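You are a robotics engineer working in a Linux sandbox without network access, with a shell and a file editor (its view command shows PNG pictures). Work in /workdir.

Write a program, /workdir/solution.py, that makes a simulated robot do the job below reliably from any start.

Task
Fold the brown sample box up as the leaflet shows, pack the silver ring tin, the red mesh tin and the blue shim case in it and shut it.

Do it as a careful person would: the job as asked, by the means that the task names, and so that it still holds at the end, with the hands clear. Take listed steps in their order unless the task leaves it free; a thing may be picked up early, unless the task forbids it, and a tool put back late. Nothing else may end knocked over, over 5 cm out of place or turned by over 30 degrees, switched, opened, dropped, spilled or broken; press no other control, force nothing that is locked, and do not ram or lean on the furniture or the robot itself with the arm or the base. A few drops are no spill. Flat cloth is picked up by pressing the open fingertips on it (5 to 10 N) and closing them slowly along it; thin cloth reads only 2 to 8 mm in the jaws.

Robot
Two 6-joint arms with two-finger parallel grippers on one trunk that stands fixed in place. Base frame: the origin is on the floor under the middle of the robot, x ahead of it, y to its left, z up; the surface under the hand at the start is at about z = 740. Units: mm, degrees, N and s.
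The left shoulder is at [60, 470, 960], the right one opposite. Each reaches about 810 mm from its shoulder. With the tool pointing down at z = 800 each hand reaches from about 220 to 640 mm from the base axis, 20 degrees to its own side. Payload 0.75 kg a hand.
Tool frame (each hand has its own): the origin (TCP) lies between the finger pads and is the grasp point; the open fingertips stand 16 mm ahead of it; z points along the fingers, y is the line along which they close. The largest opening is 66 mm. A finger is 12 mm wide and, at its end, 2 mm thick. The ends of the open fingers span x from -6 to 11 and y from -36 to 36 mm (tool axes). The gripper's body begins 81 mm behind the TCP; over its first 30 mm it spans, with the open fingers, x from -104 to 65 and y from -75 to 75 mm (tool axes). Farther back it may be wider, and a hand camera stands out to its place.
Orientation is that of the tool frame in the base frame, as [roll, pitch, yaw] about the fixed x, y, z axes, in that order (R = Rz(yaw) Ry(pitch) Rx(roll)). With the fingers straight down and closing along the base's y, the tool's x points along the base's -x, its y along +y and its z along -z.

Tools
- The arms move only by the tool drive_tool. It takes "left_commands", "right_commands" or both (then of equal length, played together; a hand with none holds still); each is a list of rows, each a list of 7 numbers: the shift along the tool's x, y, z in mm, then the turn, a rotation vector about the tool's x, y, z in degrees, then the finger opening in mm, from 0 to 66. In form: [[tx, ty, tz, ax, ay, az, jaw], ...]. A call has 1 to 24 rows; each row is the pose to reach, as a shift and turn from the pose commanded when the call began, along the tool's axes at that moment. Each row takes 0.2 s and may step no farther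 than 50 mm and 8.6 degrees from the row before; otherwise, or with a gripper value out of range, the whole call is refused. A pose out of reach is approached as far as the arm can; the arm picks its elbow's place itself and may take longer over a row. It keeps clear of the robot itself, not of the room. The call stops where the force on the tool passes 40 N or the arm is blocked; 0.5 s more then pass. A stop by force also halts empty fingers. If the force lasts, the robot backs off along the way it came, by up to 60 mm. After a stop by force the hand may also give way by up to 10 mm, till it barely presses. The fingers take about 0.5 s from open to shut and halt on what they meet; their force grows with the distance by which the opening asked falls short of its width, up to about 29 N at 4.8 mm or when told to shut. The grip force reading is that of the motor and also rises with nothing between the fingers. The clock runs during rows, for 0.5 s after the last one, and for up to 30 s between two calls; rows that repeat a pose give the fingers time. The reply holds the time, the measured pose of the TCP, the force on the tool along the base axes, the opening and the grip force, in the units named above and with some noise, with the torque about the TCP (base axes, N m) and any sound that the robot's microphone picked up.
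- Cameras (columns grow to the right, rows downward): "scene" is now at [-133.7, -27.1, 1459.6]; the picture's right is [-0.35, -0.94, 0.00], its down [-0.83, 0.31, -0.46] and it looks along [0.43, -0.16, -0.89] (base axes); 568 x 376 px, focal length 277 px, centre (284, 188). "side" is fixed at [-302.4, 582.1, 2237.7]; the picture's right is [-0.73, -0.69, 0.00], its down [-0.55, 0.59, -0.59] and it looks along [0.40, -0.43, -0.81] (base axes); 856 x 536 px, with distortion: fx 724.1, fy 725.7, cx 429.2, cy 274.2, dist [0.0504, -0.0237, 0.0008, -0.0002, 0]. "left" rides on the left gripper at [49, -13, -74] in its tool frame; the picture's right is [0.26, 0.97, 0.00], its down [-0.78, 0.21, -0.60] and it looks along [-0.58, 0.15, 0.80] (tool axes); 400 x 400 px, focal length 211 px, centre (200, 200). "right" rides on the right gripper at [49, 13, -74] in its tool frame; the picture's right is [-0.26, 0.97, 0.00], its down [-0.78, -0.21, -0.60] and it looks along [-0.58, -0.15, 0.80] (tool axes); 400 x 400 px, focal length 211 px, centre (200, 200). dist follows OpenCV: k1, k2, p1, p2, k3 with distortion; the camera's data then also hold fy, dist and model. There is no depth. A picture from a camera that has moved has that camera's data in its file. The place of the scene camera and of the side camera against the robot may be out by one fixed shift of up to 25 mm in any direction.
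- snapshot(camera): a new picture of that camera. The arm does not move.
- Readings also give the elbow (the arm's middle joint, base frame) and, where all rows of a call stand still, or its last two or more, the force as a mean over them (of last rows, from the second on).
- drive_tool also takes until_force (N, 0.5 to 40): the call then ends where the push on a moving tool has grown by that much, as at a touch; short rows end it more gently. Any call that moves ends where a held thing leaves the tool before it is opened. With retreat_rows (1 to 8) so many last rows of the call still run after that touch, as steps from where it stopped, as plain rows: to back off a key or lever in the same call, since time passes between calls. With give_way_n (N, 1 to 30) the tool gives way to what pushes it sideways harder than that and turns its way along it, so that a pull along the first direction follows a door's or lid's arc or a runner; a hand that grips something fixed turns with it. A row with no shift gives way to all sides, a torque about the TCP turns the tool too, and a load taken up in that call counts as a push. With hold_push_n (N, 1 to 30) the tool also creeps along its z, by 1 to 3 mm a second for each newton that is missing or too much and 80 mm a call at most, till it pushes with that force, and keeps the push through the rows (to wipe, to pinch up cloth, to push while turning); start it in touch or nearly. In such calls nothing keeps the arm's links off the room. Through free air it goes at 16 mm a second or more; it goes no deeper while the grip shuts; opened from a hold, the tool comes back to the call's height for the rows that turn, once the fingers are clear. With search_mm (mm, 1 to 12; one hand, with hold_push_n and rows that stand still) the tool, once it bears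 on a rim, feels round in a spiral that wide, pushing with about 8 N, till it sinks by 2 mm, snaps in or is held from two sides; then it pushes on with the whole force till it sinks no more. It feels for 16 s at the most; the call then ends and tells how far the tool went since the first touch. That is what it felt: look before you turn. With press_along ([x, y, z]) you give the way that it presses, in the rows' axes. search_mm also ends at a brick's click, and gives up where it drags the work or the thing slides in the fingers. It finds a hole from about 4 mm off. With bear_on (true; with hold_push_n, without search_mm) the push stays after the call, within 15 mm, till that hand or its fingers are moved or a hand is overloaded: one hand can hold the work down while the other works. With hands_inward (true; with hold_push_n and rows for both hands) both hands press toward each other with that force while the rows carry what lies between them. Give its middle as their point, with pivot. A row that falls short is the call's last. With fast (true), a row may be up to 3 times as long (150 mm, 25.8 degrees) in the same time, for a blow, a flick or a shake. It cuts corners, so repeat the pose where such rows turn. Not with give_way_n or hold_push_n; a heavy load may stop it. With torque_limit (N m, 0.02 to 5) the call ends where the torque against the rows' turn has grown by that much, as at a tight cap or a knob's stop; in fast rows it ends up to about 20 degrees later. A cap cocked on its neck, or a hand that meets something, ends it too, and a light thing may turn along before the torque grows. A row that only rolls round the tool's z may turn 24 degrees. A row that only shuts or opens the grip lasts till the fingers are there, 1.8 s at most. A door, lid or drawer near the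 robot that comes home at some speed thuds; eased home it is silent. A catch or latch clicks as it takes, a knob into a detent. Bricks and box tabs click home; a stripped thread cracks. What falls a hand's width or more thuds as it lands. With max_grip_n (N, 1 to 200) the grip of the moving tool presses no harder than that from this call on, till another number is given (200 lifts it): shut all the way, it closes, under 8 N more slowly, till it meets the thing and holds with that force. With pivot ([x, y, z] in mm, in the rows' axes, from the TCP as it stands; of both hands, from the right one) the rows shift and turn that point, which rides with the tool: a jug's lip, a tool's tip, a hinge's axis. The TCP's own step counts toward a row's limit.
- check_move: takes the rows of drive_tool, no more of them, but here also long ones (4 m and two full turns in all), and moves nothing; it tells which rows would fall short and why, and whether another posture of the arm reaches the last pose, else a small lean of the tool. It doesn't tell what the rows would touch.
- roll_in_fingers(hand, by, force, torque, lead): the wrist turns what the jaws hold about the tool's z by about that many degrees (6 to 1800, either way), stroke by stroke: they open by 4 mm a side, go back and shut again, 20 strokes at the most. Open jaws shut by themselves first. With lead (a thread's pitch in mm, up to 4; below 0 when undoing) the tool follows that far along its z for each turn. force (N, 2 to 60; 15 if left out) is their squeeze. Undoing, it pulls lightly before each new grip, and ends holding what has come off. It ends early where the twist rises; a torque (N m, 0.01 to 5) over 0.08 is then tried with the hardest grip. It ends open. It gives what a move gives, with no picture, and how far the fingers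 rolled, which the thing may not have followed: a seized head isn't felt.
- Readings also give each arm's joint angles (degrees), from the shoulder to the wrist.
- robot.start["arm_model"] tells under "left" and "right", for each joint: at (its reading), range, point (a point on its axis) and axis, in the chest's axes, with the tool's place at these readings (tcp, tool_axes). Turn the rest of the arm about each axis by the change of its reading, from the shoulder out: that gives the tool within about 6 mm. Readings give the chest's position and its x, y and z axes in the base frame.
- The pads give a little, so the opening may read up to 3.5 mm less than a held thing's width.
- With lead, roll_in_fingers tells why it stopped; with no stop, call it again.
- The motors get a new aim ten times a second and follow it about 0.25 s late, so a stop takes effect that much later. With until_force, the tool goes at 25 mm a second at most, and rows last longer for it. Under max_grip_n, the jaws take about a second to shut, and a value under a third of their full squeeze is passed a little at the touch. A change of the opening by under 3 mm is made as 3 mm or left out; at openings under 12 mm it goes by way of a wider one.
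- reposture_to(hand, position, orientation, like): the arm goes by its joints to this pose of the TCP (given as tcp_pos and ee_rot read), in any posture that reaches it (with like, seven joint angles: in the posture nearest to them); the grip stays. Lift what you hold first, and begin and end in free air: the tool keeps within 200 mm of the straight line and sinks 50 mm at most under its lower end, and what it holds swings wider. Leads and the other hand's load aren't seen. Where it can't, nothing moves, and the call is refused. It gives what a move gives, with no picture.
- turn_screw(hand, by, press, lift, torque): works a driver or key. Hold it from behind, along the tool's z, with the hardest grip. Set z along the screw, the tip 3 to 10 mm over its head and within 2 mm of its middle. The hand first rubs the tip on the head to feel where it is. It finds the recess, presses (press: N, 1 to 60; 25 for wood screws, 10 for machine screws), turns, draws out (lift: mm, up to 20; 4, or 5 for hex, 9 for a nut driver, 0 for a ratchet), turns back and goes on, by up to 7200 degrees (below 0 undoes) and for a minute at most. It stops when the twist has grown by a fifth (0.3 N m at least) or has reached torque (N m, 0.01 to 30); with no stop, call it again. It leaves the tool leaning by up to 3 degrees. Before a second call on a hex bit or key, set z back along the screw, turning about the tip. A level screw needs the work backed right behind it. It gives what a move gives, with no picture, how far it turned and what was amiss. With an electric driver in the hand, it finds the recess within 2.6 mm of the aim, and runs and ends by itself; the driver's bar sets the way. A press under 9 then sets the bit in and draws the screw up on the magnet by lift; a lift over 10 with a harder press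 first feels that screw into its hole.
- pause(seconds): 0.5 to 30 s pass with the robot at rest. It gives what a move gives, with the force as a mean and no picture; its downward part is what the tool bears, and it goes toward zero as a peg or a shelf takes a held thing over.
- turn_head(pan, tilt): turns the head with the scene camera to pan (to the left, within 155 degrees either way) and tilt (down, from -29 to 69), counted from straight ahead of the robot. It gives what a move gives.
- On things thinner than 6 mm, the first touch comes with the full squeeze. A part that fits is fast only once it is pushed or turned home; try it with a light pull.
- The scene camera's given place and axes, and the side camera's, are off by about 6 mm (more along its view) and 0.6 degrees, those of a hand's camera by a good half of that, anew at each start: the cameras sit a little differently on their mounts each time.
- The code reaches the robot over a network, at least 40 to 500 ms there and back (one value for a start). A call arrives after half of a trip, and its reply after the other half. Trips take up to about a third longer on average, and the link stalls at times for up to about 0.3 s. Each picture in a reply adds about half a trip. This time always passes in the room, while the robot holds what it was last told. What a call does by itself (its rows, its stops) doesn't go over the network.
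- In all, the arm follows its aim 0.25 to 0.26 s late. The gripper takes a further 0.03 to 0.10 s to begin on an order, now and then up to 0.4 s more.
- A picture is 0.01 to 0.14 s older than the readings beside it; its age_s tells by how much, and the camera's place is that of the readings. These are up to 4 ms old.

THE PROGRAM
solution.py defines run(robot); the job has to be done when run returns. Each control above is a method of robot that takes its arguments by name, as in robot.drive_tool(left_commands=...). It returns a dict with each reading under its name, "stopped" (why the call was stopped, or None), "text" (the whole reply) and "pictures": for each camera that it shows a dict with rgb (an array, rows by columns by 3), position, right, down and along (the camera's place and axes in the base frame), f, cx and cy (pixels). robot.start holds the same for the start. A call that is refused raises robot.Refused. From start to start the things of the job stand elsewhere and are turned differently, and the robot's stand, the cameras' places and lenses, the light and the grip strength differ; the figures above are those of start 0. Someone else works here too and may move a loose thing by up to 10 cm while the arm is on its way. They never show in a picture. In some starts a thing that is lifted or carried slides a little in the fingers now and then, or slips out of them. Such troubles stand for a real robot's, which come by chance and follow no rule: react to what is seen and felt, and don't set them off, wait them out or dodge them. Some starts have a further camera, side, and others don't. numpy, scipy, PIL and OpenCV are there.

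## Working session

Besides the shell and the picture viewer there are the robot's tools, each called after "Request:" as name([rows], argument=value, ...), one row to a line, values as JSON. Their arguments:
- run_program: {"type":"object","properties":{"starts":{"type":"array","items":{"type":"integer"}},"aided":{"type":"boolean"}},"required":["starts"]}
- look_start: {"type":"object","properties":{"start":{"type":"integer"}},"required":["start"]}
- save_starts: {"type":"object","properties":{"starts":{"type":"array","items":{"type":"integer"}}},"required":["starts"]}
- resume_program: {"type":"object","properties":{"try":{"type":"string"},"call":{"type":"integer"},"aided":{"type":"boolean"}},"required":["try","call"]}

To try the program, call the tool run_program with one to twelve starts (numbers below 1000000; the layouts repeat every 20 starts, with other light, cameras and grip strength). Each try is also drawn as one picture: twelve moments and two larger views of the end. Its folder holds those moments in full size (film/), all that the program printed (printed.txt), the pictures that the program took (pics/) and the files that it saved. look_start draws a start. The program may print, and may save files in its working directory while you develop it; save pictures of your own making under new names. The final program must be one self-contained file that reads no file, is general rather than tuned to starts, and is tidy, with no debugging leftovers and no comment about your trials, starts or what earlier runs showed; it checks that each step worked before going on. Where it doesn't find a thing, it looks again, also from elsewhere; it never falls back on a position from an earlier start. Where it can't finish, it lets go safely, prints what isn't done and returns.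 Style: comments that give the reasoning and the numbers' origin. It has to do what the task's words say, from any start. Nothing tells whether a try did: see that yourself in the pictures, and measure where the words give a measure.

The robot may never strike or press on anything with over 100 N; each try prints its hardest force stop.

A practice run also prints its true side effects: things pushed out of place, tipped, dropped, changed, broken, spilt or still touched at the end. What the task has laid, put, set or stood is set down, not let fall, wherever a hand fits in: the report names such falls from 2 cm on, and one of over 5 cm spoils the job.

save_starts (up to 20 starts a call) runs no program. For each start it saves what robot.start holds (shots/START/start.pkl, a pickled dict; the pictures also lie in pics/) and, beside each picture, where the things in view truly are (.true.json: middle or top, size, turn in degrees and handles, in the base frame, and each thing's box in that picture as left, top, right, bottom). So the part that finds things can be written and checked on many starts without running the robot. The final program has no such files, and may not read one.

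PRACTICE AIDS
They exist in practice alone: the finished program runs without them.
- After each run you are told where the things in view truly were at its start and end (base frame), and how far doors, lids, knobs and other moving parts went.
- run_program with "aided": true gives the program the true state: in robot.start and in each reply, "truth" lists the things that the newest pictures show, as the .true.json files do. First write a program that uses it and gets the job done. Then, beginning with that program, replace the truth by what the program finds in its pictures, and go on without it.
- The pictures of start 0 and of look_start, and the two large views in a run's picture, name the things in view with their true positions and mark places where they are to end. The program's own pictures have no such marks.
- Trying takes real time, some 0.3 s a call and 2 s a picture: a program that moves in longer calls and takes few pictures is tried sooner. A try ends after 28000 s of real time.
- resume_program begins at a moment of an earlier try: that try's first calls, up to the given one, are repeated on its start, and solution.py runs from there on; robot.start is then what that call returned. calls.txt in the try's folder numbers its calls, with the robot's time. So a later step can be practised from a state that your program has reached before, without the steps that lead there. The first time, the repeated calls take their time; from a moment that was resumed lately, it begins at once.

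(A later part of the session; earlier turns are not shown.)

```bash
cd /workdir && cat src/10_geometry.py src/20_arm.py
```

```text
import re
import sys
from functools import partial
from itertools import product

import cv2
import numpy as np
from scipy.ndimage import map_coordinates
from scipy.spatial import cKDTree
from scipy.spatial.transform import Rotation


class Trouble(Exception):
    """A step could not be done or did not take."""


class Stopped(Trouble):
    """The robot ended a move early."""


# ---------------------------------------------------------------- geometry

def vec(*values):
    return np.array(values, float)


X, Y, Z = np.eye(3)
NO_FORCE = np.zeros(3)


def unit(v):
    return v / np.linalg.norm(v, axis=-1, keepdims=True)


def cos(degrees):
    return np.cos(np.radians(degrees))


def sin(degrees):
    return np.sin(np.radians(degrees))


def wrap(angle, period=360.0):
    return (angle + period / 2) % period - period / 2


def turn(axis, degrees):
    """Rotation matrix about a unit axis."""
    x, y, z = axis
    k = np.array([[0, -z, y], [z, 0, -x], [-y, x, 0]])
    return np.eye(3) + sin(degrees) * k + (1 - cos(degrees)) * k @ k


def from_rotvec(degrees):
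    return Rotation.from_rotvec(degrees, degrees=True).as_matrix()


def to_rotvec(matrix):
    return Rotation.from_matrix(matrix).as_rotvec(degrees=True)


def heading(v):
    return np.degrees(np.arctan2(v[1], v[0]))


def level(direction):
    """Horizontal unit vector with this heading."""
    return vec(cos(direction), sin(direction), 0)


def tool(yaw, lean=0.0, toward=0.0):
    """Fingers down, the camera looking along heading `yaw`; then the wrist is
    leant over by `lean` toward the heading `toward`."""
    return turn(level(toward + 90), lean) @ turn(Z, yaw) @ np.diag([-1.0, 1.0, -1.0])


def gauss_newton(residuals, start, rounds, weights=None):
    """Small least-squares solver; also gives the information matrix."""
    x = np.array(start, float)
    for _ in range(rounds):
        error = residuals(x)
        slope = np.array([(residuals(x + 1e-3 * d) - error) / 1e-3 for d in np.eye(len(x))]).T
        w = np.ones(len(error)) if weights is None else weights(error)
        information = slope.T @ (slope * w[:, None])
        x -= np.linalg.solve(information, slope.T @ (w * error))
    return x, information


# ---------------------------------------------------------------- the arms

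# Link lengths and the upper arm's crank angle, from the robot's arm model.
UPPER_ARM, FOREARM, HAND, CRANK = 305.9, 300.0, 199.8, 11.31
TIP = 16.0          # the fingertips stand this far ahead of the TCP
TIP_X = 3.5         # middle of the 10 mm wide fingertip, along the tool's x
OPEN = 66.0
# The joints are springs with friction. Stiffness (N m/rad), the lag that
# friction causes (degrees) and the sag (degrees per N m of weight) were
# identified from commanded against read joint angles.
STIFFNESS = vec(75, 265, 227, 78, 37, 10.4)
FRICTION_LAG = vec(0.24, 0.62, 0.46, 0.1, 0.08, 0.21)
SAG = vec(0, 0.147, 0.157, 0.3, 0.3, 0)


class Pose:
    """Where a hand is to be: TCP, axes, finger opening and the force it is to exert."""

    def __init__(self, p, axes, jaw=OPEN, force=NO_FORCE):
        self.p, self.axes, self.jaw, self.force = np.array(p, float), axes, jaw, force

    def but(self, shift=NO_FORCE, jaw=None, force=None):
        return Pose(self.p + shift, self.axes, self.jaw if jaw is None else jaw,
                    self.force if force is None else force)

    def at_height(self, z):
        return self.but(Z * (z - self.p[2]), force=NO_FORCE)

    def tip(self, finger=0):
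        return self.p + self.axes @ vec(TIP_X, finger * self.jaw / 2, TIP)


def tip_at(point, axes, jaw=OPEN, finger=0, force=NO_FORCE):
    """Pose that puts a fingertip (+1 or -1 along the tool's y; 0: midway) on a point."""
    return Pose(point - axes @ vec(TIP_X, finger * jaw / 2, TIP), axes, jaw, force)


class Arm:
    """Kinematics, calibration and command bookkeeping of one arm."""

    def __init__(self, name):
        self.name = name
        self.side = 1 if name == "left" else -1
        self.shoulder = vec(60, 470 * self.side, 960)
        self.offset = np.zeros(6)       # true minus read joint angles
        self.mount = np.zeros(6)        # the camera's shift and turn on its mount
        self.going = np.zeros(6)        # which way each joint last moved
        self.trim = np.zeros(6)         # correction learnt from the readings
        self.aim = self.joints = self.commanded = self.read = self.opening = None

    def forward(self, q):
        """TCP, tool axes and each joint's (point, axis)."""
        waist = turn(Z, q[0])
        elbow = self.shoulder + UPPER_ARM * waist @ vec(sin(q[1] + CRANK), 0, cos(q[1] + CRANK))
        fore = waist @ turn(Y, q[1] + q[2] - 90)
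        wrist = elbow + FOREARM * fore[:, 0]
        rolled = fore @ turn(X, q[3])
        hand = rolled @ turn(Y, q[4]) @ turn(X, q[5])
        axes = np.stack([-hand[:, 2], hand[:, 1], hand[:, 0]], 1)
        links = [(self.shoulder, Z), (self.shoulder, waist[:, 1]), (elbow, waist[:, 1]),
                 (wrist, fore[:, 0]), (wrist, rolled[:, 1]), (wrist, hand[:, 0])]
        return wrist + HAND * axes[:, 2], axes, links

    def inverse(self, p, axes):
        w = p - HAND * axes[:, 2] - self.shoulder
        d = min(np.linalg.norm(w), UPPER_ARM + FOREARM - 1e-6)
        rise = np.degrees(np.arctan2(w[2], np.hypot(w[0], w[1])))
        upper, lower = (np.degrees(np.arccos((a * a + d * d - b * b) / (2 * a * d)))
                        for a, b in ((UPPER_ARM, FOREARM), (FOREARM, UPPER_ARM)))
        shoulder, slope = 90 - rise - upper - CRANK, lower - rise
        fore = turn(Z, heading(w)) @ turn(Y, slope)
        z = fore.T @ axes[:, 2]
        roll, pitch = heading([-z[2], z[1]]), np.degrees(np.arccos(np.clip(z[0], -1, 1)))
        x = (fore @ turn(X, roll) @ turn(Y, pitch)).T @ axes[:, 0]
        return vec(heading(w), shoulder, slope + 90 - shoulder, roll, pitch, heading([-x[2], x[1]]))

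    def bulk(self, pose):
        """Points over the hand and the forearm."""
        links = self.forward(self.inverse(pose.p, pose.axes))[2]
        middle = np.linspace(links[2][0], links[3][0], 10)
        return np.vstack([hand_points(pose)] + [middle + 32 * side for side in (X, -X, Y, -Y, Z, -Z)])

    def weight_torque(self, q):
        """Torque of the links' weight on each joint (N m)."""
        _, axes, links = self.forward(q)
        elbow, wrist = links[2][0], links[3][0]
        masses = ((self.shoulder + 0.7 * (elbow - self.shoulder), 0.8, 2),
                  (elbow + 0.55 * (wrist - elbow), 0.73, 3), (wrist + 120 * axes[:, 2], 0.85, 6))
        torque = np.zeros(6)
        for centre, kg, borne_by in masses:
            for j, (point, axis) in enumerate(links[:borne_by]):
                lever = (centre - point) / 1000
                torque[j] += 9.81 * kg * (lever[0] * axis[1] - lever[1] * axis[0])
        return torque

    def reading_for(self, pose):
        """The joint readings at which the hand truly has this pose."""
        return self.inverse(pose.p, pose.axes) - self.offset

    def spare(self, pose):
        """Degrees left to the nearest joint limit, stretched elbow or straight wrist."""
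        q = self.reading_for(pose)
        return min(68 - q[1], q[2] - 36, 172 - q[2], 150 - abs(q[3]), q[4] - 8, 122 - q[4], 168 - abs(q[5]))

    def true_pose(self, read=None, offset=None):
        read = self.read if read is None else read
        offset = self.offset if offset is None else offset
        p, axes, _ = self.forward(read + offset)
        return Pose(p, axes, self.opening)

    def command_for(self, pose):
        """Next command: leads the aim by the sag, the friction's lag and the spring
        travel that the wanted force needs."""
        q = self.reading_for(pose)
        self.going = np.clip(self.going + (q - self.joints) / 0.15, -1, 1)
        self.trim = self.trim * np.exp(-np.abs(q - self.joints).max() / 12)
        self.joints = q
        tip = pose.tip()
        push = [np.cross(axis, tip - point) @ pose.force / 1000 for point, axis in self.forward(q)[2]]
        lead = -SAG * self.weight_torque(q) + FRICTION_LAG * self.going + np.degrees(push / STIFFNESS)
        return self.forward(q + lead + self.trim)[:2]

    def between(self, start, end, step):
        """Evenly spaced poses on the straight way to `end`, within the limits of a row."""
        spin = to_rotvec(start.axes.T @ end.axes)
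        swing = np.abs(self.reading_for(end) - self.reading_for(start)).max()
        count = 1 + int(max(np.linalg.norm(end.p - start.p) / step, np.linalg.norm(spin) / 6.5, swing / 12,
                            np.linalg.norm(end.force - start.force) / 3))
        return [Pose(start.p + (end.p - start.p) * f, start.axes @ from_rotvec(spin * f), end.jaw,
                     start.force + (end.force - start.force) * f) for f in np.arange(1, count + 1) / count]

    def swing(self, start, end):
        """Poses along the way by the joints, which never winds the wrist the wrong way round."""
        a, b = (self.inverse(pose.p, pose.axes) for pose in (start, end))
        count = 1 + int(max(np.abs(b - a).max() / 5, np.linalg.norm(end.p - start.p) / 30))
        return [Pose(*self.forward(a + (b - a) * f)[:2], end.jaw) for f in np.arange(1, count + 1) / count]

    def camera(self, pose=None, mount=None):
        """The hand camera for a true tool pose; its nominal mount is the task's."""
        pose = self.true_pose() if pose is None else pose
        mount = self.mount if mount is None else mount
        s = self.side
        axes = np.array([[0.2562 * s, -0.7757, -0.5769], [0.9666, 0.2056 * s, 0.1526 * s], [0, -0.5968, 0.8024]])
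        return Camera(pose.p + pose.axes @ (vec(48.7, -12.8 * s, -73.8) + mount[:3]),
                      pose.axes @ from_rotvec(mount[3:]) @ axes)


def finger_points(pose, fingers=(1, -1)):
    """Points along the four edges of the tapering fingers, which toe in by 5 degrees."""
    back = np.r_[0:40:2.0, 40:85:8.0]
    edges = [np.stack([x + flare * back, s * (pose.jaw / 2 + y + taper * back), TIP - back], 1)
             for s in fingers for x, flare in ((-1.6, -0.34), (8.5, 0.2)) for y, taper in ((0, 0.09), (2, 0.38))]
    return pose.p + np.vstack(edges) @ pose.axes.T


# Rail, the bracket on one side of it, the camera on the other, and the wrist (tool axes).
BODY = np.vstack([np.stack(np.meshgrid(*[np.linspace(a, b, 2 + int((b - a) / 18)) for a, b in block]), -1).reshape(-1, 3)
                  for block in (((-35, 30), (-75, 75), (-115, -81)), ((-104, -35), (-25, 25), (-135, -81)),
                                ((35, 65), (-28, 28), (-100, -70)), ((-35, 35), (-35, 35), (-225, -115)))])


def hand_points(pose):
    return np.vstack([finger_points(pose), pose.p + BODY @ pose.axes.T])


def gap(points, others):
    return cKDTree(points).query(others)[0].min()


def room_margin(arm, pose):
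    """How far the hand and forearm keep off the robot's own overhanging base plate, the
    wall behind the bench and the corner of the bench where the leaflet leans."""
    x, y, z = arm.bulk(pose).T
    plate = np.maximum(x - 178, z - 845)
    leaflet = np.max([y + 305, 410 + 0.3 * (z - TABLE) - x, z - 1005], 0)
    return np.min([plate, leaflet, 740 - x])


def clear_of_room(arm, pose, margin):
    return room_margin(arm, pose) > margin


class Rig:
    """Both arms on the robot: turns true poses into drive_tool rows."""

    def __init__(self, robot):
        self.robot = robot
        self.left, self.right = self.arms = Arm("left"), Arm("right")
        self.take(robot.start)
        for arm in self.arms:
            self.restart(arm)

    def take(self, reply):
        self.reply = reply
        for arm in self.arms:
            axes = Rotation.from_euler("xyz", reply[arm.name + "_ee_rot"], degrees=True).as_matrix()
            arm.read = arm.inverse(vec(*reply[arm.name + "_tcp_pos"]), axes)
            arm.opening = reply[arm.name + "_opening"]

    def restart(self, arm):
        """After a stop both arms go slack where they are: each is then commanded to its
        measured pose, plus the lead that keeps it from sagging."""
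        jaw = arm.opening if arm.aim is None else arm.aim.jaw
        arm.aim = arm.true_pose().but(jaw=min(jaw, OPEN))
        arm.joints, arm.commanded = arm.read, arm.forward(arm.read - SAG * arm.weight_torque(arm.read))[:2]

    def pin(self, arm, pose):
        """Go to a pose given outright, so that the commanded pose is known exactly."""
        p, axes = arm.command_for(pose)
        self.take(self.robot.reposture_to(
            hand=arm.name, position=p.tolist(),
            orientation=Rotation.from_matrix(axes).as_euler("xyz", degrees=True).tolist()))
        arm.aim, arm.commanded = pose.but(jaw=arm.aim.jaw), (p, axes)

    def play(self, paths, resumes=5, **options):
        """Play one pose a row, for one or both arms. The robot also stops when card that it
        took to be held slides between the fingers; up to `resumes` times the move then goes on."""
        for arm, path in paths.items():
            if min(map(arm.spare, path)) < -4:
                raise Trouble(f"a pose is out of the {arm.name} arm's reach")
        length = max(map(len, paths.values()))
        paths = {arm: path + path[-1:] * (length - len(path)) for arm, path in paths.items()}
        for first in range(0, length, 24):
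            rows = {arm.name + "_commands": self.rows(arm, path[first:first + 24]) for arm, path in paths.items()}
            self.take(self.robot.drive_tool(**rows, **options))
            if self.reply["stopped"]:
                waiting = {arm: arm.aim for arm in self.arms if arm not in paths}
                for arm in self.arms:
                    self.restart(arm)
                slid = re.search(r"row (\d+).*left the tool", self.reply["stopped"])
                if not (slid and resumes):
                    raise Stopped(self.reply["stopped"])
                for arm, pose in waiting.items():
                    self.move(arm, pose)
                k = min(first + int(slid[1]), length) - 1
                return self.play({arm: arm.between(arm.aim, path[k], 10) + path[k + 1:] for arm, path in paths.items()},
                                 resumes - 1, **options)

    @staticmethod
    def rows(arm, path):
        rows, (p0, axes0) = [], arm.commanded
        for arm.aim in path:
            p, axes = arm.commanded = arm.command_for(arm.aim)
            rows.append([*(axes0.T @ (p - p0)).tolist(), *to_rotvec(axes0.T @ axes).tolist(),
                         float(np.clip(arm.aim.jaw, 0, OPEN))])
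        return rows

    @staticmethod
    def line(arm, poses, step, start=None):
        path, last = [], start or arm.aim
        for pose in poses:
            path += arm.between(last, pose, step)
            last = pose
        return path

    def move(self, arm, *poses, step=25.0, **options):
        """Straight moves through these poses, `step` mm a row."""
        self.play({arm: self.line(arm, poses, step)}, **options)

    def settle(self, arm, tolerance=1.2):
        """In free air: correct the command if the readings show the hand off its aim. A joint
        that fell short is led farther; one that ran past is turned round against its friction."""
        for _ in range(2):
            if np.linalg.norm(arm.true_pose().tip() - arm.aim.but(jaw=arm.opening).tip()) < tolerance:
                return
            error = arm.joints - arm.read
            error[np.abs(error) < 0.1] = 0
            arm.trim = arm.trim + np.where(error * arm.going > 0, 0.7 * error, 0) * (1, 1, 1, 0.4, 1, 0.4)
            arm.going = np.where(error != 0, np.sign(error), arm.going)
            self.play({arm: [arm.aim] * 2})

    def home_in(self, arm, tolerance=1.5):
        """Against a springy load: lead the joints by what they fall short of their aim."""
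        for _ in range(2):
            if np.linalg.norm(arm.true_pose().tip() - arm.aim.but(jaw=arm.opening).tip()) < tolerance:
                return
            arm.trim = arm.trim + np.clip(0.8 * (arm.joints - arm.read), -1, 1) * (1, 1, 1, 0.4, 1, 0)
            self.play({arm: [arm.aim] * 2})

    def pause(self, seconds):
        self.take(self.robot.pause(seconds=seconds))

    def picture(self, arm):
        shot = self.robot.snapshot(camera=arm.name)["pictures"][arm.name]
        camera = arm.camera()
        camera.lens = shot["f"], shot["cx"], shot["cy"]
        return Picture(shot["rgb"], camera)

    def overview(self):
        shot = self.robot.snapshot(camera="scene")["pictures"]["scene"]
        axes = np.stack([shot["right"], shot["down"], shot["along"]], 1)
        return Picture(shot["rgb"], Camera(vec(*shot["position"]), axes, (shot["f"], shot["cx"], shot["cy"])))
```

```bash
cd /workdir && cat src/30_box.py src/40_vision.py
```

```text
# ---------------------------------------------------------------- the box

CARD = 3.0
TABLE = 740.0


def across(half):
    """Whole outline of a panel that is symmetric about the box's long axis."""
    return half + [(u, -v) for u, v in reversed(half)]


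def die_line():
    """The flat blank: u runs from the base's middle toward the lid, v to the left (mm,
    measured in rectified pictures). name: (parent, a point of the hinge, the way the
    panel leaves it, outline)."""
    panels = {
        "base": (None, (0, 0), (1, 0), across([(69.2, 91.5), (-69, 91.5)])),
        "front": ("base", (-69, 0), (-1, 0), across([(-69, 92.7), (-112, 92.7)])),
        "top": ("front", (-112, 0), (-1, 0), across([(-112, 88.7), (-118.7, 88.3)])),
        "inner": ("top", (-118.7, 0), (-1, 0),
                  across([(-118.7, 88.3), (-159, 85.6), (-159, 67), (-162, 65), (-162, 35), (-159, 33)])),
        "back": ("base", (69.2, 0), (1, 0), across([(112.3, 91), (69.2, 91)])),
        "lid": ("back", (112.3, 0), (1, 0), across([(240.1, 86.8), (112.3, 86.8)])),
        "flap": ("lid", (240.1, 0), (1, 0), across([(275.1, 70.3), (240.1, 82.5)]))}
    for name, s in (("left", 1), ("right", -1)):
        for part, parent, hinge, way, outline in (
                ("side", "base", (0, 91.5), (0, 1), [(65.7, 91.5), (65.7, 134.2), (-65.7, 134.2), (-65.7, 91.5)]),
                ("front ear", f"{name} side", (-65.7, 113.5), (-1, 0),
                 [(-65.7, 95), (-65.7, 132.3), (-100.8, 132.3), (-120.8, 122.3), (-120.8, 95)]),
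                ("back ear", f"{name} side", (65.7, 113.5), (1, 0),
                 [(116.5, 94.5), (116.5, 122.5), (97, 132.3), (65.7, 132.3), (65.7, 94.5)]),
                ("wing", "lid", (185, 87), (0, 1),
                 [(233.2, 87), (220.4, 121.7), (157.9, 121.7), (142.1, 113.6), (130.5, 105.4),
                  (123.1, 97.1), (119.8, 87)])):
            panels[f"{name} {part}"] = (parent, (hinge[0], hinge[1] * s), (way[0], way[1] * s),
                                        [(u, v * s) for u, v in outline[::s]])
    return {name: Panel(*data) for name, data in panels.items()}


class Panel:
    """One stiff panel, in flat coordinates on the card's middle plane."""

    def __init__(self, parent, hinge, way, outline):
        self.parent, self.hinge, self.way = parent, vec(*hinge, 0), vec(*way, 0)
        self.axis = np.cross(self.way, Z)       # a positive turn lifts the panel
        self.corners = np.array([(u, v, 0.0) for u, v in outline])
        self.width = ((self.corners - self.hinge) @ self.way).max()
        points, tangents = [], []
        for a, b in zip(self.corners, np.roll(self.corners, -1, 0)):
            length = np.linalg.norm(b - a)
            if length > 8:
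                places = np.linspace(3, length - 3, 1 + int((length - 6) / 5))
                points += [a + (b - a) * d / length for d in places]
                tangents += [(b - a) / length] * len(places)
        self.rim, self.tangent = np.array(points), np.array(tangents)
        self.outward = np.cross(self.tangent, Z)
        low, high = self.corners.min(0), self.corners.max(0)
        inside = [(u, v, 0) for u in np.arange(low[0], high[0], 7) for v in np.arange(low[1], high[1], 7)
                  if cv2.pointPolygonTest(np.float32(outline), (u, v), False) > 0]
        self.grid = np.array([*inside, *self.rim, *self.corners])


PANELS = die_line()


class Box:
    """The box as it is believed to be: its base's place on the table and each crease's angle."""

    def __init__(self, x, y, yaw, angles=None):
        self.place = vec(x, y, yaw)
        self.angles = dict.fromkeys(PANELS, 0.0) if angles is None else dict(angles)

    def but(self, place=None, **angles):
        return Box(*(self.place if place is None else place), {**self.angles, **angles})

    def folding(self, angles, step=7.0):
        """The box at even steps on the way to these crease angles."""
        count = 1 + int(max(abs(angle - self.angles[name]) for name, angle in angles.items()) / step)
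        return [self.but(**{name: self.angles[name] + (angle - self.angles[name]) * k / count
                            for name, angle in angles.items()}) for k in range(1, count + 1)]

    @property
    def yaw(self):
        return self.place[2]

    def point(self, u, v, height=0.0):
        return vec(*self.place[:2], TABLE) + turn(Z, self.yaw) @ vec(u, v, height)

    def local(self, point):
        return (point - self.point(0, 0)) @ turn(Z, self.yaw)

    def frames(self):
        """name: (rotation, shift) that take a panel's flat coordinates into the room."""
        frames = {"base": (turn(Z, self.yaw), self.point(0, 0, CARD / 2))}
        for name, panel in PANELS.items():
            if panel.parent:
                rotation, shift = frames[panel.parent]
                fold = turn(panel.axis, self.angles[name])
                frames[name] = rotation @ fold, shift + rotation @ (panel.hinge - fold @ panel.hinge)
        return frames

    def on(self, name, out, along=0.0, above=0.0):
        """A point of a panel: `out` from its hinge, `along` it, `above` its middle plane."""
        panel = PANELS[name]
        rotation, shift = self.frames()[name]
        return shift + rotation @ (panel.hinge + out * panel.way + along * np.abs(panel.axis) + above * Z)

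    def way(self, name):
        return self.frames()[name][0] @ PANELS[name].way

    def normal(self, name):
        return self.frames()[name][0][:, 2]

    def points(self, raised=False):
        """Points over all panels, or only over what stands up from the table."""
        points = np.vstack([PANELS[name].grid @ rotation.T + shift
                            for name, (rotation, shift) in self.frames().items()])
        return points[points[:, 2] > TABLE + 5] if raised else points

    def rims(self):
        """Points round each panel's middle plane, and the same with tangents, outward
        directions and normals."""
        parts = []
        for name, (rotation, shift) in self.frames().items():
            panel = PANELS[name]
            parts.append(np.stack([panel.rim @ rotation.T + shift, panel.tangent @ rotation.T,
                                   panel.outward @ rotation.T, 0 * panel.rim + rotation[:, 2]]))
        return np.concatenate(parts, 1)

    def cover(self, camera, shape):
        """Mask of the pixels that the box covers."""
        mask = np.zeros(shape, np.uint8)
        for name, (rotation, shift) in self.frames().items():
            for face in (-CARD / 2, CARD / 2):
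                corners = camera.in_front((PANELS[name].corners + face * Z) @ rotation.T + shift)
                if len(corners) > 2:
                    cv2.fillPoly(mask, [np.int32((camera.project(corners) - 0.5) * 4)], 1, shift=2)
        return mask


# ---------------------------------------------------------------- seeing

class Camera:
    """A pinhole camera; the columns of `axes` are right, down and along."""

    def __init__(self, position, axes, lens=(211.0, 200.0, 200.0)):
        self.position, self.axes, self.lens = position, axes, lens

    def depth(self, points):
        return (points - self.position) @ self.axes[:, 2]

    def project(self, points):
        p = (points - self.position) @ self.axes
        return p[..., :2] / np.maximum(p[..., 2:], 1.0) * self.lens[0] + self.lens[1:]

    def in_front(self, polygon, near=15.0):
        """The part of a polygon that lies in front of the camera."""
        kept, depth = [], self.depth(polygon) - near
        for a, b, da, db in zip(polygon, np.roll(polygon, -1, 0), depth, np.roll(depth, -1)):
            if da > 0:
                kept.append(a)
            if da * db < 0:
                kept.append(a + (b - a) * da / (da - db))
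        return np.array(kept)

    def moved(self, change):
        """Shifted (mm) and turned (degrees) along the room's axes."""
        return Camera(self.position + change[:3], from_rotvec(change[3:]) @ self.axes, self.lens)

    def normals(self, points, tangents):
        """Pixels of edge points, and the picture's unit normals to the edge there."""
        pixels = self.project(points)
        t = self.project(points + 0.1 * tangents) - pixels
        return pixels, unit(np.stack([-t[:, 1], t[:, 0]], 1) + 1e-12)


class Picture:
    """A picture with its camera and the colour measures that the searches use."""

    def __init__(self, rgb, camera):
        self.rgb, self.camera = np.asarray(rgb, np.float32), camera
        self.light = self.rgb.mean(2)
        # Card is the only large thing with much more red than blue, in sun or shade.
        self.brown = (self.rgb[..., 0] - self.rgb[..., 2]) / (3 * self.light + 30)
        # The robot and its fingers are nearly black.
        self.dark = 0.42 * np.percentile(self.light, 92)

    def plan(self, image, centre, half, pitch, height):
        """The image seen from straight above on a level plane: rows along x, columns
        along y. What the picture does not show is NaN."""
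        x, y = (np.arange(-int(h / pitch), int(h / pitch) + 1) * pitch + c for c, h in zip(centre, half))
        points = np.stack(np.broadcast_arrays(x[:, None], y[None, :], height), -1)
        return sample(image, self.camera.project(points)), x, y


def sample(image, pixels):
    return map_coordinates(image, [pixels[..., 1] - 0.5, pixels[..., 0] - 0.5], order=1, cval=np.nan)


def strongest_drop(image, pixels, normals, reach):
    """Along each normal: where the image falls most steeply, and by how much over 3 px."""
    places = np.arange(-reach - 2, reach + 2.01, 0.5)
    line = sample(image, pixels[:, None] + places[None, :, None] * normals[:, None])
    drop = np.nan_to_num(line[:, :-8] + line[:, 2:-6] - line[:, 6:-2] - line[:, 8:]) / 2
    best = drop.argmax(1)
    inner = np.clip(best, 1, drop.shape[1] - 2)
    a, b, c = (drop[np.arange(len(best)), inner + k] for k in (-1, 0, 1))
    shift = places[4:-4][inner] + 0.25 * (a - c) / np.minimum(a - 2 * b + c, -1e-6)
    return pixels + shift[:, None] * normals, np.where(best == inner, b, 0)


def cauchy(scale, priors):
    """Robust weights for edge residuals; the last `priors` residuals keep their weight."""
    def weights(error):
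        w = 1 / (1 + (error / scale) ** 2)
        w[-priors:] = 1
        return w
    return weights


def search_blank(picture, box, reach, yaws):
    """Coarse search for the box round its believed place: the best match of its
    silhouette with the brown of the picture. Gives the place and the match (1 is perfect)."""
    pitch, half = 3.0, 330.0
    brown, x, y = picture.plan(picture.brown, box.place[:2], (half + reach,) * 2, pitch, TABLE + CARD)
    light = picture.plan(picture.light, box.place[:2], (half + reach,) * 2, pitch, TABLE + CARD)[0]
    seen = np.nan_to_num(light) > picture.dark
    near = seen & (np.hypot(x[:, None] - box.place[0] - 50, y[None, :] - box.place[1]) < 260 + reach / 2)
    if near.sum() < 300:
        return box.place, 0.0
    low, high = np.percentile(brown[near], (12, 93))
    card = np.where(seen, np.clip((2 * brown - low - high) / max(high - low, 0.06) * 2, -1, 1), 0).astype(np.float32)
    size = 2 * int(half / pitch) + 1
    above = Camera(vec(0, 0, TABLE + 1e5), np.array([[0, 1, 0], [1, 0, 0], [0, 0, -1.0]]),
                   (1e5 / pitch, size / 2, size / 2))
    best = (-1.0, box.place)
    for yaw in yaws:
        inside = np.float32(box.but((0, 0, yaw)).cover(above, (size, size)))
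        border = cv2.dilate(inside, np.ones((17, 17))) - inside
        match = cv2.matchTemplate(card, inside - 1.5 * border, cv2.TM_CCORR)
        shown = cv2.matchTemplate(np.float32(seen), inside + 1.5 * border, cv2.TM_CCORR)
        match /= shown + 0.1 * inside.sum()
        i, j = np.unravel_index(match.argmax(), match.shape)
        best = max(best, (match[i, j], vec(x[i + size // 2], y[j + size // 2], yaw)), key=lambda b: b[0])
    return best[1], best[0]


class Outline:
    """The box's silhouette against the bench, as expected and as found in one picture."""

    def __init__(self, picture, camera, box, reach):
        points, tangents, outward, normal = box.rims()
        pixels, normals = camera.normals(points, tangents)
        normals *= np.sign(((camera.project(points + 0.1 * outward) - pixels) * normals).sum(1))[:, None]
        # Of the card's two faces, the one that shows farther out makes the silhouette.
        self.face = CARD / 2 * np.sign(((camera.project(points + 0.1 * normal) - pixels) * normals).sum(1))
        pixels = camera.project(points + self.face[:, None] * normal)
        cover = box.cover(camera, picture.light.shape).astype(np.float32)
        free = np.all([sample(cover, pixels + d * normals) < 0.5 for d in (2.5, 5)], 0)
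        expected = free & (camera.depth(points) > 25) & (sample(picture.light, pixels + 3 * normals) > picture.dark)
        found, drop = strongest_drop(picture.brown, pixels, normals, reach)
        self.good = expected & (drop > 0.035) & (sample(picture.light, found + 3 * normals) > picture.dark)
        self.expected, self.found, self.normals = expected, found[self.good], normals[self.good]

    def error(self, camera, box):
        points, _, _, normal = box.rims()[:, self.good]
        pixels = camera.project(points + self.face[self.good, None] * normal)
        return ((pixels - self.found) * self.normals).sum(1)


def fit_camera(picture, camera, box, reaches):
    """The camera's pose from a box that is known. Also gives the covariance of that
    pose and the number of outline points that agree with it to a pixel."""
    change, spread = np.zeros(6), vec(15, 15, 15, 4, 4, 4)
    for reach in reaches:
        outline = Outline(picture, camera.moved(change), box, reach)
        if outline.good.sum() < 20:
            return camera, None, 0
        change, information = gauss_newton(
            lambda c: np.r_[outline.error(camera.moved(c), box), c / spread], change, 3, cauchy(max(reach / 5, 0.6), 6))
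    camera = camera.moved(change)
    return camera, np.linalg.inv(information), int((np.abs(outline.error(camera, box)) < 1).sum())


def fit_place(picture, box, reaches=(12, 7, 4, 3)):
    """The box's place, and the angles of its raised panels, from one calibrated picture.
    Also gives the share of the expected outline that agrees, and that in points."""
    raised = [name for name, angle in box.angles.items() if abs(angle) > 5]
    spread = np.r_[15, 15, 5, np.full(len(raised), 2.0)]

    def changed(c):
        return box.but(box.place + c[:3], **{name: box.angles[name] + d for name, d in zip(raised, c[3:])})
    change = np.zeros(len(spread))
    for reach in reaches:
        outline = Outline(picture, picture.camera, changed(change), reach)
        if outline.good.sum() < 15:
            return box, 0.0, 0
        change, _ = gauss_newton(lambda c: np.r_[outline.error(picture.camera, changed(c)), c / spread],
                                 change, 2, cauchy(max(reach / 5, 1.0), len(spread)))
    agreeing = int((np.abs(outline.error(picture.camera, changed(change))) < 2).sum())
    return changed(change), agreeing / outline.expected.sum(), agreeing


def finger_edges(jaw):
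    """Three straight silhouette edges of each finger (tool axes; measured in the hand
    pictures), as points with tangents that keep the finger on one side."""
    points, tangents = [], []
    for a, b, places in ((vec(8.47, 0, TIP), vec(-1.57, 0, TIP), np.linspace(0.25, 0.75, 6)),
                         (vec(-1.57, 0, TIP), vec(-17.23, 4.16, -30), np.linspace(0.08, 0.9, 14)),
                         (vec(15.72, 16.89, -20), vec(8.47, 1, TIP), np.linspace(0.1, 0.92, 14))):
        for s in (1, -1):
            points += [(a + (b - a) * f + Y * jaw / 2) * (1, s, 1) for f in places]
            tangents += [s * unit(b - a) * (1, s, 1)] * len(places)
    return np.array(points), np.array(tangents)


MOUNT_SPREAD = vec(3.3, 3.3, 3.3, 0.3, 0.3, 0.3)     # a good half of 6 mm and 0.6 degrees


def fit_mount(arm, shots):
    """How the camera sits on the hand, from the fingers in (picture, opening) pairs."""
    hand, mount = Pose(np.zeros(3), np.eye(3)), np.zeros(6)
    for reach in (18, 10, 6, 3, 3):
        edges = []
        for picture, jaw in shots:
            points, tangents = finger_edges(jaw)
            pixels, normals = arm.camera(hand, mount).normals(points, tangents)
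            found, rise = strongest_drop(-picture.light, pixels, normals, reach)
            good = (rise > 25) & (sample(picture.light, found - 3 * normals) < picture.dark)
            edges.append((points[good], found[good], normals[good]))
        points, found, normals = map(np.vstack, zip(*edges))

        def residuals(m):
            return np.r_[((arm.camera(hand, m).project(points) - found) * normals).sum(1), m / MOUNT_SPREAD]
        mount, _ = gauss_newton(residuals, mount, 3, cauchy(max(reach / 4, 0.6), 6))
    if (np.abs(residuals(mount)[:-6]) < 0.7).sum() < 40:
        raise Trouble(f"the {arm.name} camera does not show its fingers clearly")
    return mount


def fit_offsets(arms, views, place):
    """Both arms' joint offsets and the blank's place, from the camera poses measured
    against the blank: (arm, joint readings, blank's place used, camera, covariance)."""
    play = np.diag(vec(0.5, 0.5, 0.5, 0.15, 0.15, 0.15) ** 2)       # backlash in the joints
    spread = np.tile(vec(2, 1.5, 1.5, 4, 4, 4), 2)
    whitening = [np.linalg.inv(np.linalg.cholesky(view[4] + play)) for view in views]

    def residuals(x):
        errors = []
        for (arm, read, used, camera, _), white in zip(views, whitening):
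            model = arm.camera(arm.true_pose(read, x[:12].reshape(2, 6)[arms.index(arm)]))
            back = turn(Z, used[2] - x[14])
            position = back @ (model.position - vec(*x[12:14], 0)) + vec(*used[:2], 0)
            errors.append(white @ np.r_[position - camera.position, to_rotvec(back @ model.axes @ camera.axes.T)])
        return np.r_[np.concatenate(errors), x[:12] / spread, (x[12:] - place) / (25, 25, 5)]
    x, _ = gauss_newton(residuals, np.r_[arms[0].offset, arms[1].offset, place], 4, cauchy(3.0, 15))
    arms[0].offset, arms[1].offset = x[:6], x[6:12]
    return x[12:], np.abs(residuals(x)[:-15]).reshape(-1, 6).max(1)
```

```bash
cd /workdir && cat src/50_items.py src/60_job.py src/62_items.py
```

```text
# ---------------------------------------------------------------- the things to pack

THICK = 18.0        # all three are this high
SEEN = 0.25         # a true match scores 0.75 or more from near by, a false one under 0.15


class Item:
    """A thing to pack, known by the coloured band on its top. `band` holds that band's
    inner and outer radius, or for the oblong case its inner and outer half sizes."""

    def __init__(self, name, colour, width, length, band):
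        self.name, self.colour, self.width, self.length, self.band = name, colour, width, length, band
        self.round = width == length
        self.white_rim = self.round and band[1] < width / 2 - 3
        self.place = None           # x, y and the heading across its width
        self.floor = TABLE

    def centre(self):
        return vec(*self.place[:2], self.floor + THICK / 2)

    def points(self, place=None):
        """Points over its top and foot."""
        x, y, yaw = self.place if place is None else place
        a, b = (g.ravel() for g in np.meshgrid(np.linspace(-1, 1, 9), np.linspace(-1, 1, 9)))
        if self.round:
            shrink = np.maximum(abs(a), abs(b)) / np.maximum(np.hypot(a, b), 1e-9)
            a, b = a * shrink, b * shrink
        flat = np.stack([a * self.width / 2, b * self.length / 2, 0 * a], 1) @ turn(Z, yaw).T
        return np.vstack([flat + vec(x, y, self.floor + h) for h in (0, THICK / 2, THICK)])

    def pattern(self, pitch, yaw):
        """Kernel that gives the band's mean less that of the white top beside it."""
        steps = np.arange(-int(38 / pitch), int(38 / pitch) + 1) * pitch
        x, y = steps[:, None], steps[None, :]
        a, b = abs(x * cos(yaw) + y * sin(yaw)), abs(y * cos(yaw) - x * sin(yaw))

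        def within(size):
            beyond = np.hypot(a, b) - size if self.round else np.maximum(a - size[0], b - size[1])
            return np.clip(0.5 - beyond / pitch, 0, 1)
        band = within(self.band[1]) - within(self.band[0])
        white = within(self.band[0]) - within(np.subtract(self.band[0], 6))
        if self.white_rim:
            white = white + within(self.width / 2 - 1) - within(self.band[1])
        return np.float32(band / band.sum() - white / white.sum())

    def match(self, picture, tint, centre, half, pitch, yaws, floor):
        """Pattern match over a window of the plane of the item's top: the map of the
        best score, of the heading that gave it, and the map's x and y."""
        plan, x, y = picture.plan(tint, centre, np.add(half, 38), pitch, floor + THICK)
        yaws = np.zeros(1) if self.round else yaws
        scores = np.array([cv2.matchTemplate(np.float32(np.nan_to_num(plan)), self.pattern(pitch, yaw), cv2.TM_CCORR)
                           for yaw in yaws])
        margin = int(38 / pitch)
        return scores.max(0), yaws[scores.argmax(0)], x[margin:-margin], y[margin:-margin]

    def all_round(self, picture, tint, place, floor):
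        """Contrast of the band that two thirds of its way round reach (the ring tin's
        band has a gap); this tells one blue thing from the other."""
        ways = np.array([level(a) for a in range(0, 360, 10)])

        def round_at(size):
            reach = size if self.round else 1 / (np.abs(ways[:, :2]) / size).max(1, keepdims=True)
            points = (ways * reach) @ turn(Z, place[2]).T + vec(*place[:2], floor + THICK)
            return np.nan_to_num(sample(tint, picture.camera.project(points)))
        beside = round_at(np.subtract(self.band[0], 3.5))
        if self.white_rim:
            beside = np.maximum(beside, round_at(self.band[1] + 3.5))
        return np.percentile(round_at(np.mean(self.band, 0)) - beside, 35)

    def search(self, picture, centre, half, floor=TABLE):
        """The item's place within a window, and how well it matches there."""
        red, green, blue = np.moveaxis(picture.rgb, 2, 0)
        # Taking off a share of green-against-blue keeps the brown card from counting as red.
        tint = blue - red if self.colour == "blue" else red - green - 0.7 * np.abs(green - blue)
        tint = tint / (3 * picture.light + 30)
        neutral = np.median(tint[picture.light >= np.percentile(picture.light, 85)])
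        tint = np.clip((tint - neutral) / 0.2, 0, 1)
        coarse, yaws, x, y = self.match(picture, tint, centre, half, 1.5, np.arange(-90, 90, 7.5), floor)
        found = []
        for _ in range(4):
            i, j = np.unravel_index(coarse.argmax(), coarse.shape)
            fine, fine_yaws, fine_x, fine_y = self.match(picture, tint, (x[i], y[j]), (3, 3), 0.5,
                                                         yaws[i, j] + np.arange(-6, 6.1, 1), floor)
            k = np.unravel_index(fine.argmax(), fine.shape)
            place = vec(fine_x[k[0]], fine_y[k[1]], fine_yaws[k])
            found.append((place, self.all_round(picture, tint, place, floor)))
            coarse[np.hypot(x[:, None] - x[i], y[None, :] - y[j]) < 15] = -1
        return max(found, key=lambda f: f[1])


# ---------------------------------------------------------------- the job

CRUISE = TABLE + 130        # TCP height that clears the box's walls and the items
FOLDING_PLACE = vec(400, -38, 0)
FRONT_PLACE = vec(443, -42, 16)
SETTING_TIME = 9
FOLD_JAW = 40.0
EDGE_PUSH = 14.0
ROLL_AT = -20.0


class Job:
    def __init__(self, robot):
        self.rig = Rig(robot)
        self.left, self.right = self.rig.arms
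        self.box = None
        self.ring = Item("silver ring tin", "blue", 54, 54, (15, 20))
        self.mesh = Item("red mesh tin", "red", 46, 46, (20, 23))
        self.case = Item("blue shim case", "blue", 40, 60, ((15.5, 25), (19.5, 29.5)))
        self.items = self.ring, self.mesh, self.case

    # ---- getting about

    def other(self, arm):
        return self.left if arm is self.right else self.right

    @staticmethod
    def home(arm):
        """Beside the work, out of the other hand's and the head camera's way."""
        return Pose(vec(290, 250, 930), tool(-45)) if arm.side > 0 else Pose(vec(265, -340, 930), tool(30))

    def travel(self, arm, pose, height=CRUISE, step=25.0):
        """Up, across and down to a pose. If the way across cuts the leaflet's corner or
        comes near the other hand, its middle is pushed aside."""
        rig, other = self.rig, self.other(arm)
        path = rig.line(arm, [arm.aim.at_height(height)], 25) if arm.aim.p[2] < height else []
        start, over = path[-1] if path else arm.aim, pose.at_height(max(height, pose.p[2]))
        busy = cKDTree(other.bulk(other.aim))

        def margin(poses):
            return min(min(room_margin(arm, p), busy.query(arm.bulk(p), distance_upper_bound=60)[0].min() - 20,
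                           10 + arm.spare(p)) for p in poses)
        ways = [arm.swing(start, over)]
        enough, middle = min(margin([start, over]) - 2, 8), ways[0][len(ways[0]) // 2]
        for aside in (-60 * X, 50 * Y * arm.side, vec(330, -170, middle.p[2]) - middle.p, vec(-60, 90 * arm.side, 30)):
            if margin(ways[-1]) < enough:
                ways.append(arm.swing(start, middle.but(aside)) + arm.swing(middle.but(aside), over))
        across = max(ways, key=margin) if len(ways) > 1 else ways[0]
        rig.play({arm: path + rig.line(arm, across, 40, start) + arm.between(over, pose, step) + [pose]})

    def go_home(self, arm):
        if np.linalg.norm(arm.aim.p - self.home(arm).p) > 1:
            self.travel(arm, self.home(arm))

    def choose(self, arm, options, make_path, work=None):
        """The first option whose path is comfortably in reach and keeps the hand's body off the
        bench, the things, the room and the other hand (where it is, or at the poses of its
        coming `work`); failing that, the best one."""
        other, things = self.other(arm), cKDTree(self.obstacles())
        busy = cKDTree(np.vstack([other.bulk(pose) for pose in work or [other.aim]]))

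        def margins(pose):
            body = pose.p + BODY @ pose.axes.T
            return (body[:, 2].min() - TABLE - 12, things.query(body)[0].min() - 8,
                    busy.query(arm.bulk(pose), distance_upper_bound=60)[0].min() - 20, room_margin(arm, pose) + 3)
        best = (0, None, None)
        for option in options:
            path = make_path(*option)
            margin = 3 * (min(map(arm.spare, path)) - 1) if path else 0
            debug(option, margin, path, margins)
            if margin > best[0] and np.ptp([arm.reading_for(pose)[5] for pose in path]) < 240:
                margin = min(margin, np.min([margins(pose) for pose in path[::-3] + path[:1]]))
                best = max(best, (margin, option, path), key=lambda b: b[0])
                if margin > 12:
                    break
        if best[0] < 12: note("choose", sys._getframe(1).f_code.co_name, best[0], [o for o in best[1] or [] if np.ndim(o) == 0])
        if best[2] is None:
            raise Trouble(f"the {arm.name} hand has no room to work")
        return best[1:]

    @staticmethod
    def viewpoint(arm, target, axes, distance):
        """Pose from which the target shows in the half of the picture that the fingers leave free."""
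        camera = arm.camera(Pose(np.zeros(3), axes))
        return Pose(target - camera.position - distance * unit(camera.axes @ vec(0, -0.4, 1)), axes)

    # ---- finding the blank and calibrating on it

    def get_ready(self):
        for arm in self.rig.arms:
            self.rig.pin(arm, arm.aim.but(10 * Z))
            self.travel(arm, self.home(arm))
        self.rig.take(self.rig.robot.turn_head(pan=-8, tilt=56))

    def spot_blank(self):
        place, match = search_blank(self.rig.overview(), Box(350, -120, 0), 220, np.arange(-75, 76, 3))
        if match < 0.5:
            raise Trouble("the flat box is not to be seen")
        return place

    def calibration_views(self, arm):
        """Varied views of the blank, the first from high up, that the arm can take."""
        s, middle = arm.side, self.box.point(45, 0)
        toward = heading(arm.shoulder - middle)
        views = []
        for yaw, lean, u, distance in ((90, 10, 45, 310), (60, 30, 100, 230), (10, 25, 20, 230), (120, 20, 0, 220),
                                       (35, 0, -20, 250), (90, 35, -40, 180), (80, 15, 130, 200), (-15, 10, 0, 210)):
            for more in (0, 8, 16, 24):
                pose = self.viewpoint(arm, self.box.point(u, 30 * s), tool(-s * yaw, lean + more, toward), distance)
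                if arm.spare(pose) > 4 and clear_of_room(arm, pose, 25):
                    views.append(pose)
                    break
        return views

    def calibrate(self):
        rig = self.rig
        first = self.spot_blank()
        self.box, views = Box(*first), []
        for arm in (self.right, self.left):
            poses = self.calibration_views(arm)
            self.travel(arm, poses[0])
            shots = [(rig.picture(arm), arm.opening)]
            rig.move(arm, *[poses[0].but(jaw=34)] * 3)
            arm.mount = fit_mount(arm, shots + [(rig.picture(arm), arm.opening)])
            for pose in poses:
                self.travel(arm, pose, height=0)
                picture = rig.picture(arm)
                place, reaches = self.box.place, (12, 7, 4, 3)
                if sum(view[0] is arm for view in views) < 2:
                    place, _ = search_blank(picture, self.box, 75, self.box.yaw + np.arange(-15, 16, 3))
                    reaches = (20,) + reaches
                camera, covariance, agreeing = fit_camera(picture, picture.camera, self.box.but(place), reaches)
                if agreeing > 60:
                    views.append((arm, arm.read, place, camera, covariance))
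                    self.box.place, misfit = fit_offsets(rig.arms, views, first)
                note("view", arm.name, agreeing, camera.position - picture.camera.position, self.box.place)
            self.go_home(arm)
            note(arm.name, arm.offset, arm.mount, misfit)

    # ---- finding, lifting and setting down the items

    def nearer_arm(self, point):
        return self.left if point[1] > -60 else self.right

    def good_view(self, arm, target, distance):
        """A pose, as upright as the reach allows, that shows the target."""
        toward = heading(arm.shoulder - target)
        return self.choose(arm, product((0, 40, 80), (0, 10, 20, 30, 40), (80, 55, 30)), lambda more, lean, yaw: [
            self.viewpoint(arm, target, tool(-arm.side * yaw, lean, toward), distance + more)])[1][0]

    def look_from(self, arm, target, distance):
        self.travel(arm, self.good_view(arm, target, distance))
        return self.rig.picture(arm)

    def survey(self, wanted):
        """Look over the bench from one place after another until the wanted items are found."""
        missing = set(wanted)
        for item in wanted:
            item.place = None
        stops = [(self.left, 350, 80), (self.right, 300, -340), (self.left, 500, 60), (self.left, 270, 130),
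                 (self.left, 330, -40), (self.right, 400, -230), (self.right, 240, -440), (self.right, 290, -150)]
        if missing == {self.mesh}:
            stops.sort(key=lambda stop: stop[0] is self.left)
        for arm, x, y in stops:
            picture = self.look_from(arm, vec(x, y, TABLE), 260)
            for item in list(missing):
                place, score = item.search(picture, (420, -150), (260, 400))
                note("survey", item.name, place, score)
                if score > SEEN:
                    item.place, item.floor = place, TABLE
                    missing.remove(item)
            self.go_home(arm)
            if not missing:
                return
        raise Trouble("not found: " + ", ".join(item.name for item in missing))

    def obstacles(self, but=None):
        return np.vstack([vec(0, 0, 0)[None], self.box.points(raised=True)]
                         + [item.points() for item in self.items if item is not but and item.place is not None])

    @staticmethod
    def grasp_pose(item, place, floor, yaw, lean, jaw):
        """The fingers straddle the item with their lowest corners 4 mm over its foot."""
        axes = tool(yaw, lean, yaw)
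        pose = tip_at(vec(*place[:2], floor + 4 + 5 * abs(sin(lean))), axes, jaw)
        return pose.but(level(yaw) * -5 * sin(lean))

    def grasps(self, arm, item, place, floor, lean, jaw):
        """(cost, yaw) of the ways to hold the item there that are in reach and keep clear."""
        obstacles, ways = cKDTree(self.obstacles(but=item)), []
        for yaw in range(-180, 180, 15) if item.round else (place[2] - 90, place[2] + 90):
            pose = self.grasp_pose(item, place, floor, yaw, lean, jaw)
            spare = min(arm.spare(pose), arm.spare(pose.but(55 * Z)))
            if spare > 2 and clear_of_room(arm, pose, 10):
                room = obstacles.query(hand_points(pose))[0].min()
                if room > 3:
                    roll = arm.reading_for(pose)[5]
                    ways.append((3 * max(0, 14 - room) + max(0, 12 - spare) + abs(roll) / 15, yaw, roll))
        return ways

    def plan_carry(self, arm, item, goal, floor):
        """Lean, yaw for taking and yaw for setting down; None if there is no way."""
        plans = [(abs(lean) / 2 + take[0] + put[0], lean, take[1], put[1])
                 for lean in range(-40, 21, 10)
                 for takes, puts in [(self.grasps(arm, item, item.place, item.floor, lean, min(item.width + 16, OPEN)),
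                                      self.grasps(arm, item, goal, floor, lean, item.width + 7))]
                 for take in takes for put in puts if abs(take[2] - put[2]) < 120]
        return min(plans)[1:] if plans else None

    def take(self, arm, item, goal, floor):
        """Grip the item; gives the lean and the yaw with which to set it down, or None if
        it was not where it had been seen."""
        rig = self.rig
        for _ in range(4):
            plan = self.plan_carry(arm, item, goal, floor)
            if plan is None:
                self.draw_near(arm, item)
            else:
                lean, yaw, put_yaw = plan
                pose = self.grasp_pose(item, item.place, item.floor, yaw, lean, OPEN)
                self.travel(arm, pose.but(48 * Z))
            # The last look comes from just above, as someone may have moved it meanwhile.
            place, score = item.search(rig.picture(arm), item.place[:2], (45, 45), item.floor)
            note("hover", item.name, plan, place - item.place, score)
            if score < SEEN:
                return None
            still = np.hypot(*(place - item.place)[:2]) < 12 and abs(wrap(place[2] - item.place[2], 180)) < 10
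            if plan and still:
                yaw, item.place = yaw + wrap(place[2] - item.place[2], 180), place
                break
            item.place = place
        else:
            return None
        pose = self.grasp_pose(item, item.place, item.floor, yaw, lean, min(item.width + 16, OPEN))
        rig.move(arm, pose.but(22 * Z), pose.but(20 * Z), step=10)
        rig.settle(arm, 1.2)
        rig.move(arm, pose, pose, step=6)
        show(arm, "at grasp")
        if arm.true_pose().p[2] > pose.p[2] + 6:
            return None
        rig.move(arm, *[pose.but(jaw=0)] * 2, max_grip_n=20)
        show(arm, "gripped")
        return (lean, put_yaw) if abs(arm.opening - item.width) < 5 else None

    def holds(self, arm, item):
        return abs(arm.opening - item.width) < 6

    def carry(self, arm, item, goal, floor, lean, yaw):
        """Carry the gripped item as low as the way allows and set it down."""
        rig, start = self.rig, arm.aim
        end = self.grasp_pose(item, goal, floor, yaw, lean, 0)
        obstacles = cKDTree(self.obstacles(but=item))
        load = (item.points() - start.p) @ start.axes
        for lift in (12, 28, 56, 75):
            height = start.p[2] - item.floor + TABLE + lift
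            way = arm.between(start.at_height(height), end.at_height(height), 20)
            if all(obstacles.query(np.vstack([hand_points(p.but(jaw=item.width)), p.p + load @ p.axes.T]))[0].min() > 7
                   for p in way):
                break
        rig.move(arm, start.at_height(height), step=10)
        rig.play({arm: way + way[-1:]})
        rig.settle(arm, 1.0)
        show(arm, "over goal", lift)
        rig.move(arm, end.but(4 * Z), end.but(force=-2 * Z), step=6)
        show(arm, "down")
        item.place, item.floor = vec(*goal), floor
        loose = end.but(jaw=item.width + 7)
        rig.move(arm, end.but(force=-1 * Z), end, loose, loose, loose, step=6)
        rig.move(arm, loose.but(18 * Z), loose.but(55 * Z), step=8)

    def shift_item(self, item, goal, floor, tolerance):
        """Bring an item to a place, and see that it is there."""
        rig = self.rig
        for _ in range(6):
            arm = self.nearer_arm(item.place)
            try:
                grip = self.take(arm, item, goal, floor)
                if grip:
                    self.carry(arm, item, goal, floor, *grip)
            except Stopped as stop:
                note("stopped", stop)
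            self.travel(arm, arm.aim.but(jaw=OPEN).at_height(max(arm.aim.p[2], TABLE + 85)), height=TABLE + 85)
            place, score = item.search(rig.picture(arm), item.place[:2], (60, 60), item.floor)
            note("after", item.name, place - goal, score)
            if score > SEEN:
                item.place = place
                if np.hypot(*(place - goal)[:2]) < tolerance:
                    return
            else:
                self.go_home(arm)
                self.survey([item])
        raise Trouble(f"the {item.name} could not be set in its place")

    def draw_near(self, arm, item):
        """Slide an item that is out of reach toward the shoulder, under a fingertip."""
        toward = heading(arm.shoulder - item.centre())
        top = vec(*item.place[:2], item.floor + THICK)
        self.press(arm, self.pressing_pose(arm, [[top]], (20, 30, 40, 48)), 5)
        self.rig.move(arm, arm.aim.but(70 * level(toward), force=2.5 * level(toward) - 5 * Z), step=8)
        self.lift_off(arm)
        item.place[:2] += 70 * level(toward)[:2]
        self.travel(arm, self.good_view(arm, item.centre(), 170))

    def clear_bench(self, station):
        """Set aside the items that lie where the box or the hands round it have to go."""
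        for item, spots in ((self.ring, ((255, 150), (345, 155))), (self.case, ((345, 150), (255, 150))),
                            (self.mesh, ((290, -370), (270, -440)))):
            swept = np.vstack([self.box.but(self.box.place + (station - self.box.place) * f).points()
                               for f in np.linspace(0.2, 1, 5)])
            x, y = item.place[:2]
            if gap(swept, item.points()) > 25 and (x < 285 or y < -270):
                continue
            others = self.obstacles(but=item)
            free = [spot for spot in spots if gap(others, item.points(vec(*spot, 0))) > 16]
            if not free:
                raise Trouble(f"there is no room to set the {item.name} aside")
            self.shift_item(item, vec(*free[0], 0), TABLE, 15)
        for arm in self.rig.arms:
            self.go_home(arm)
```

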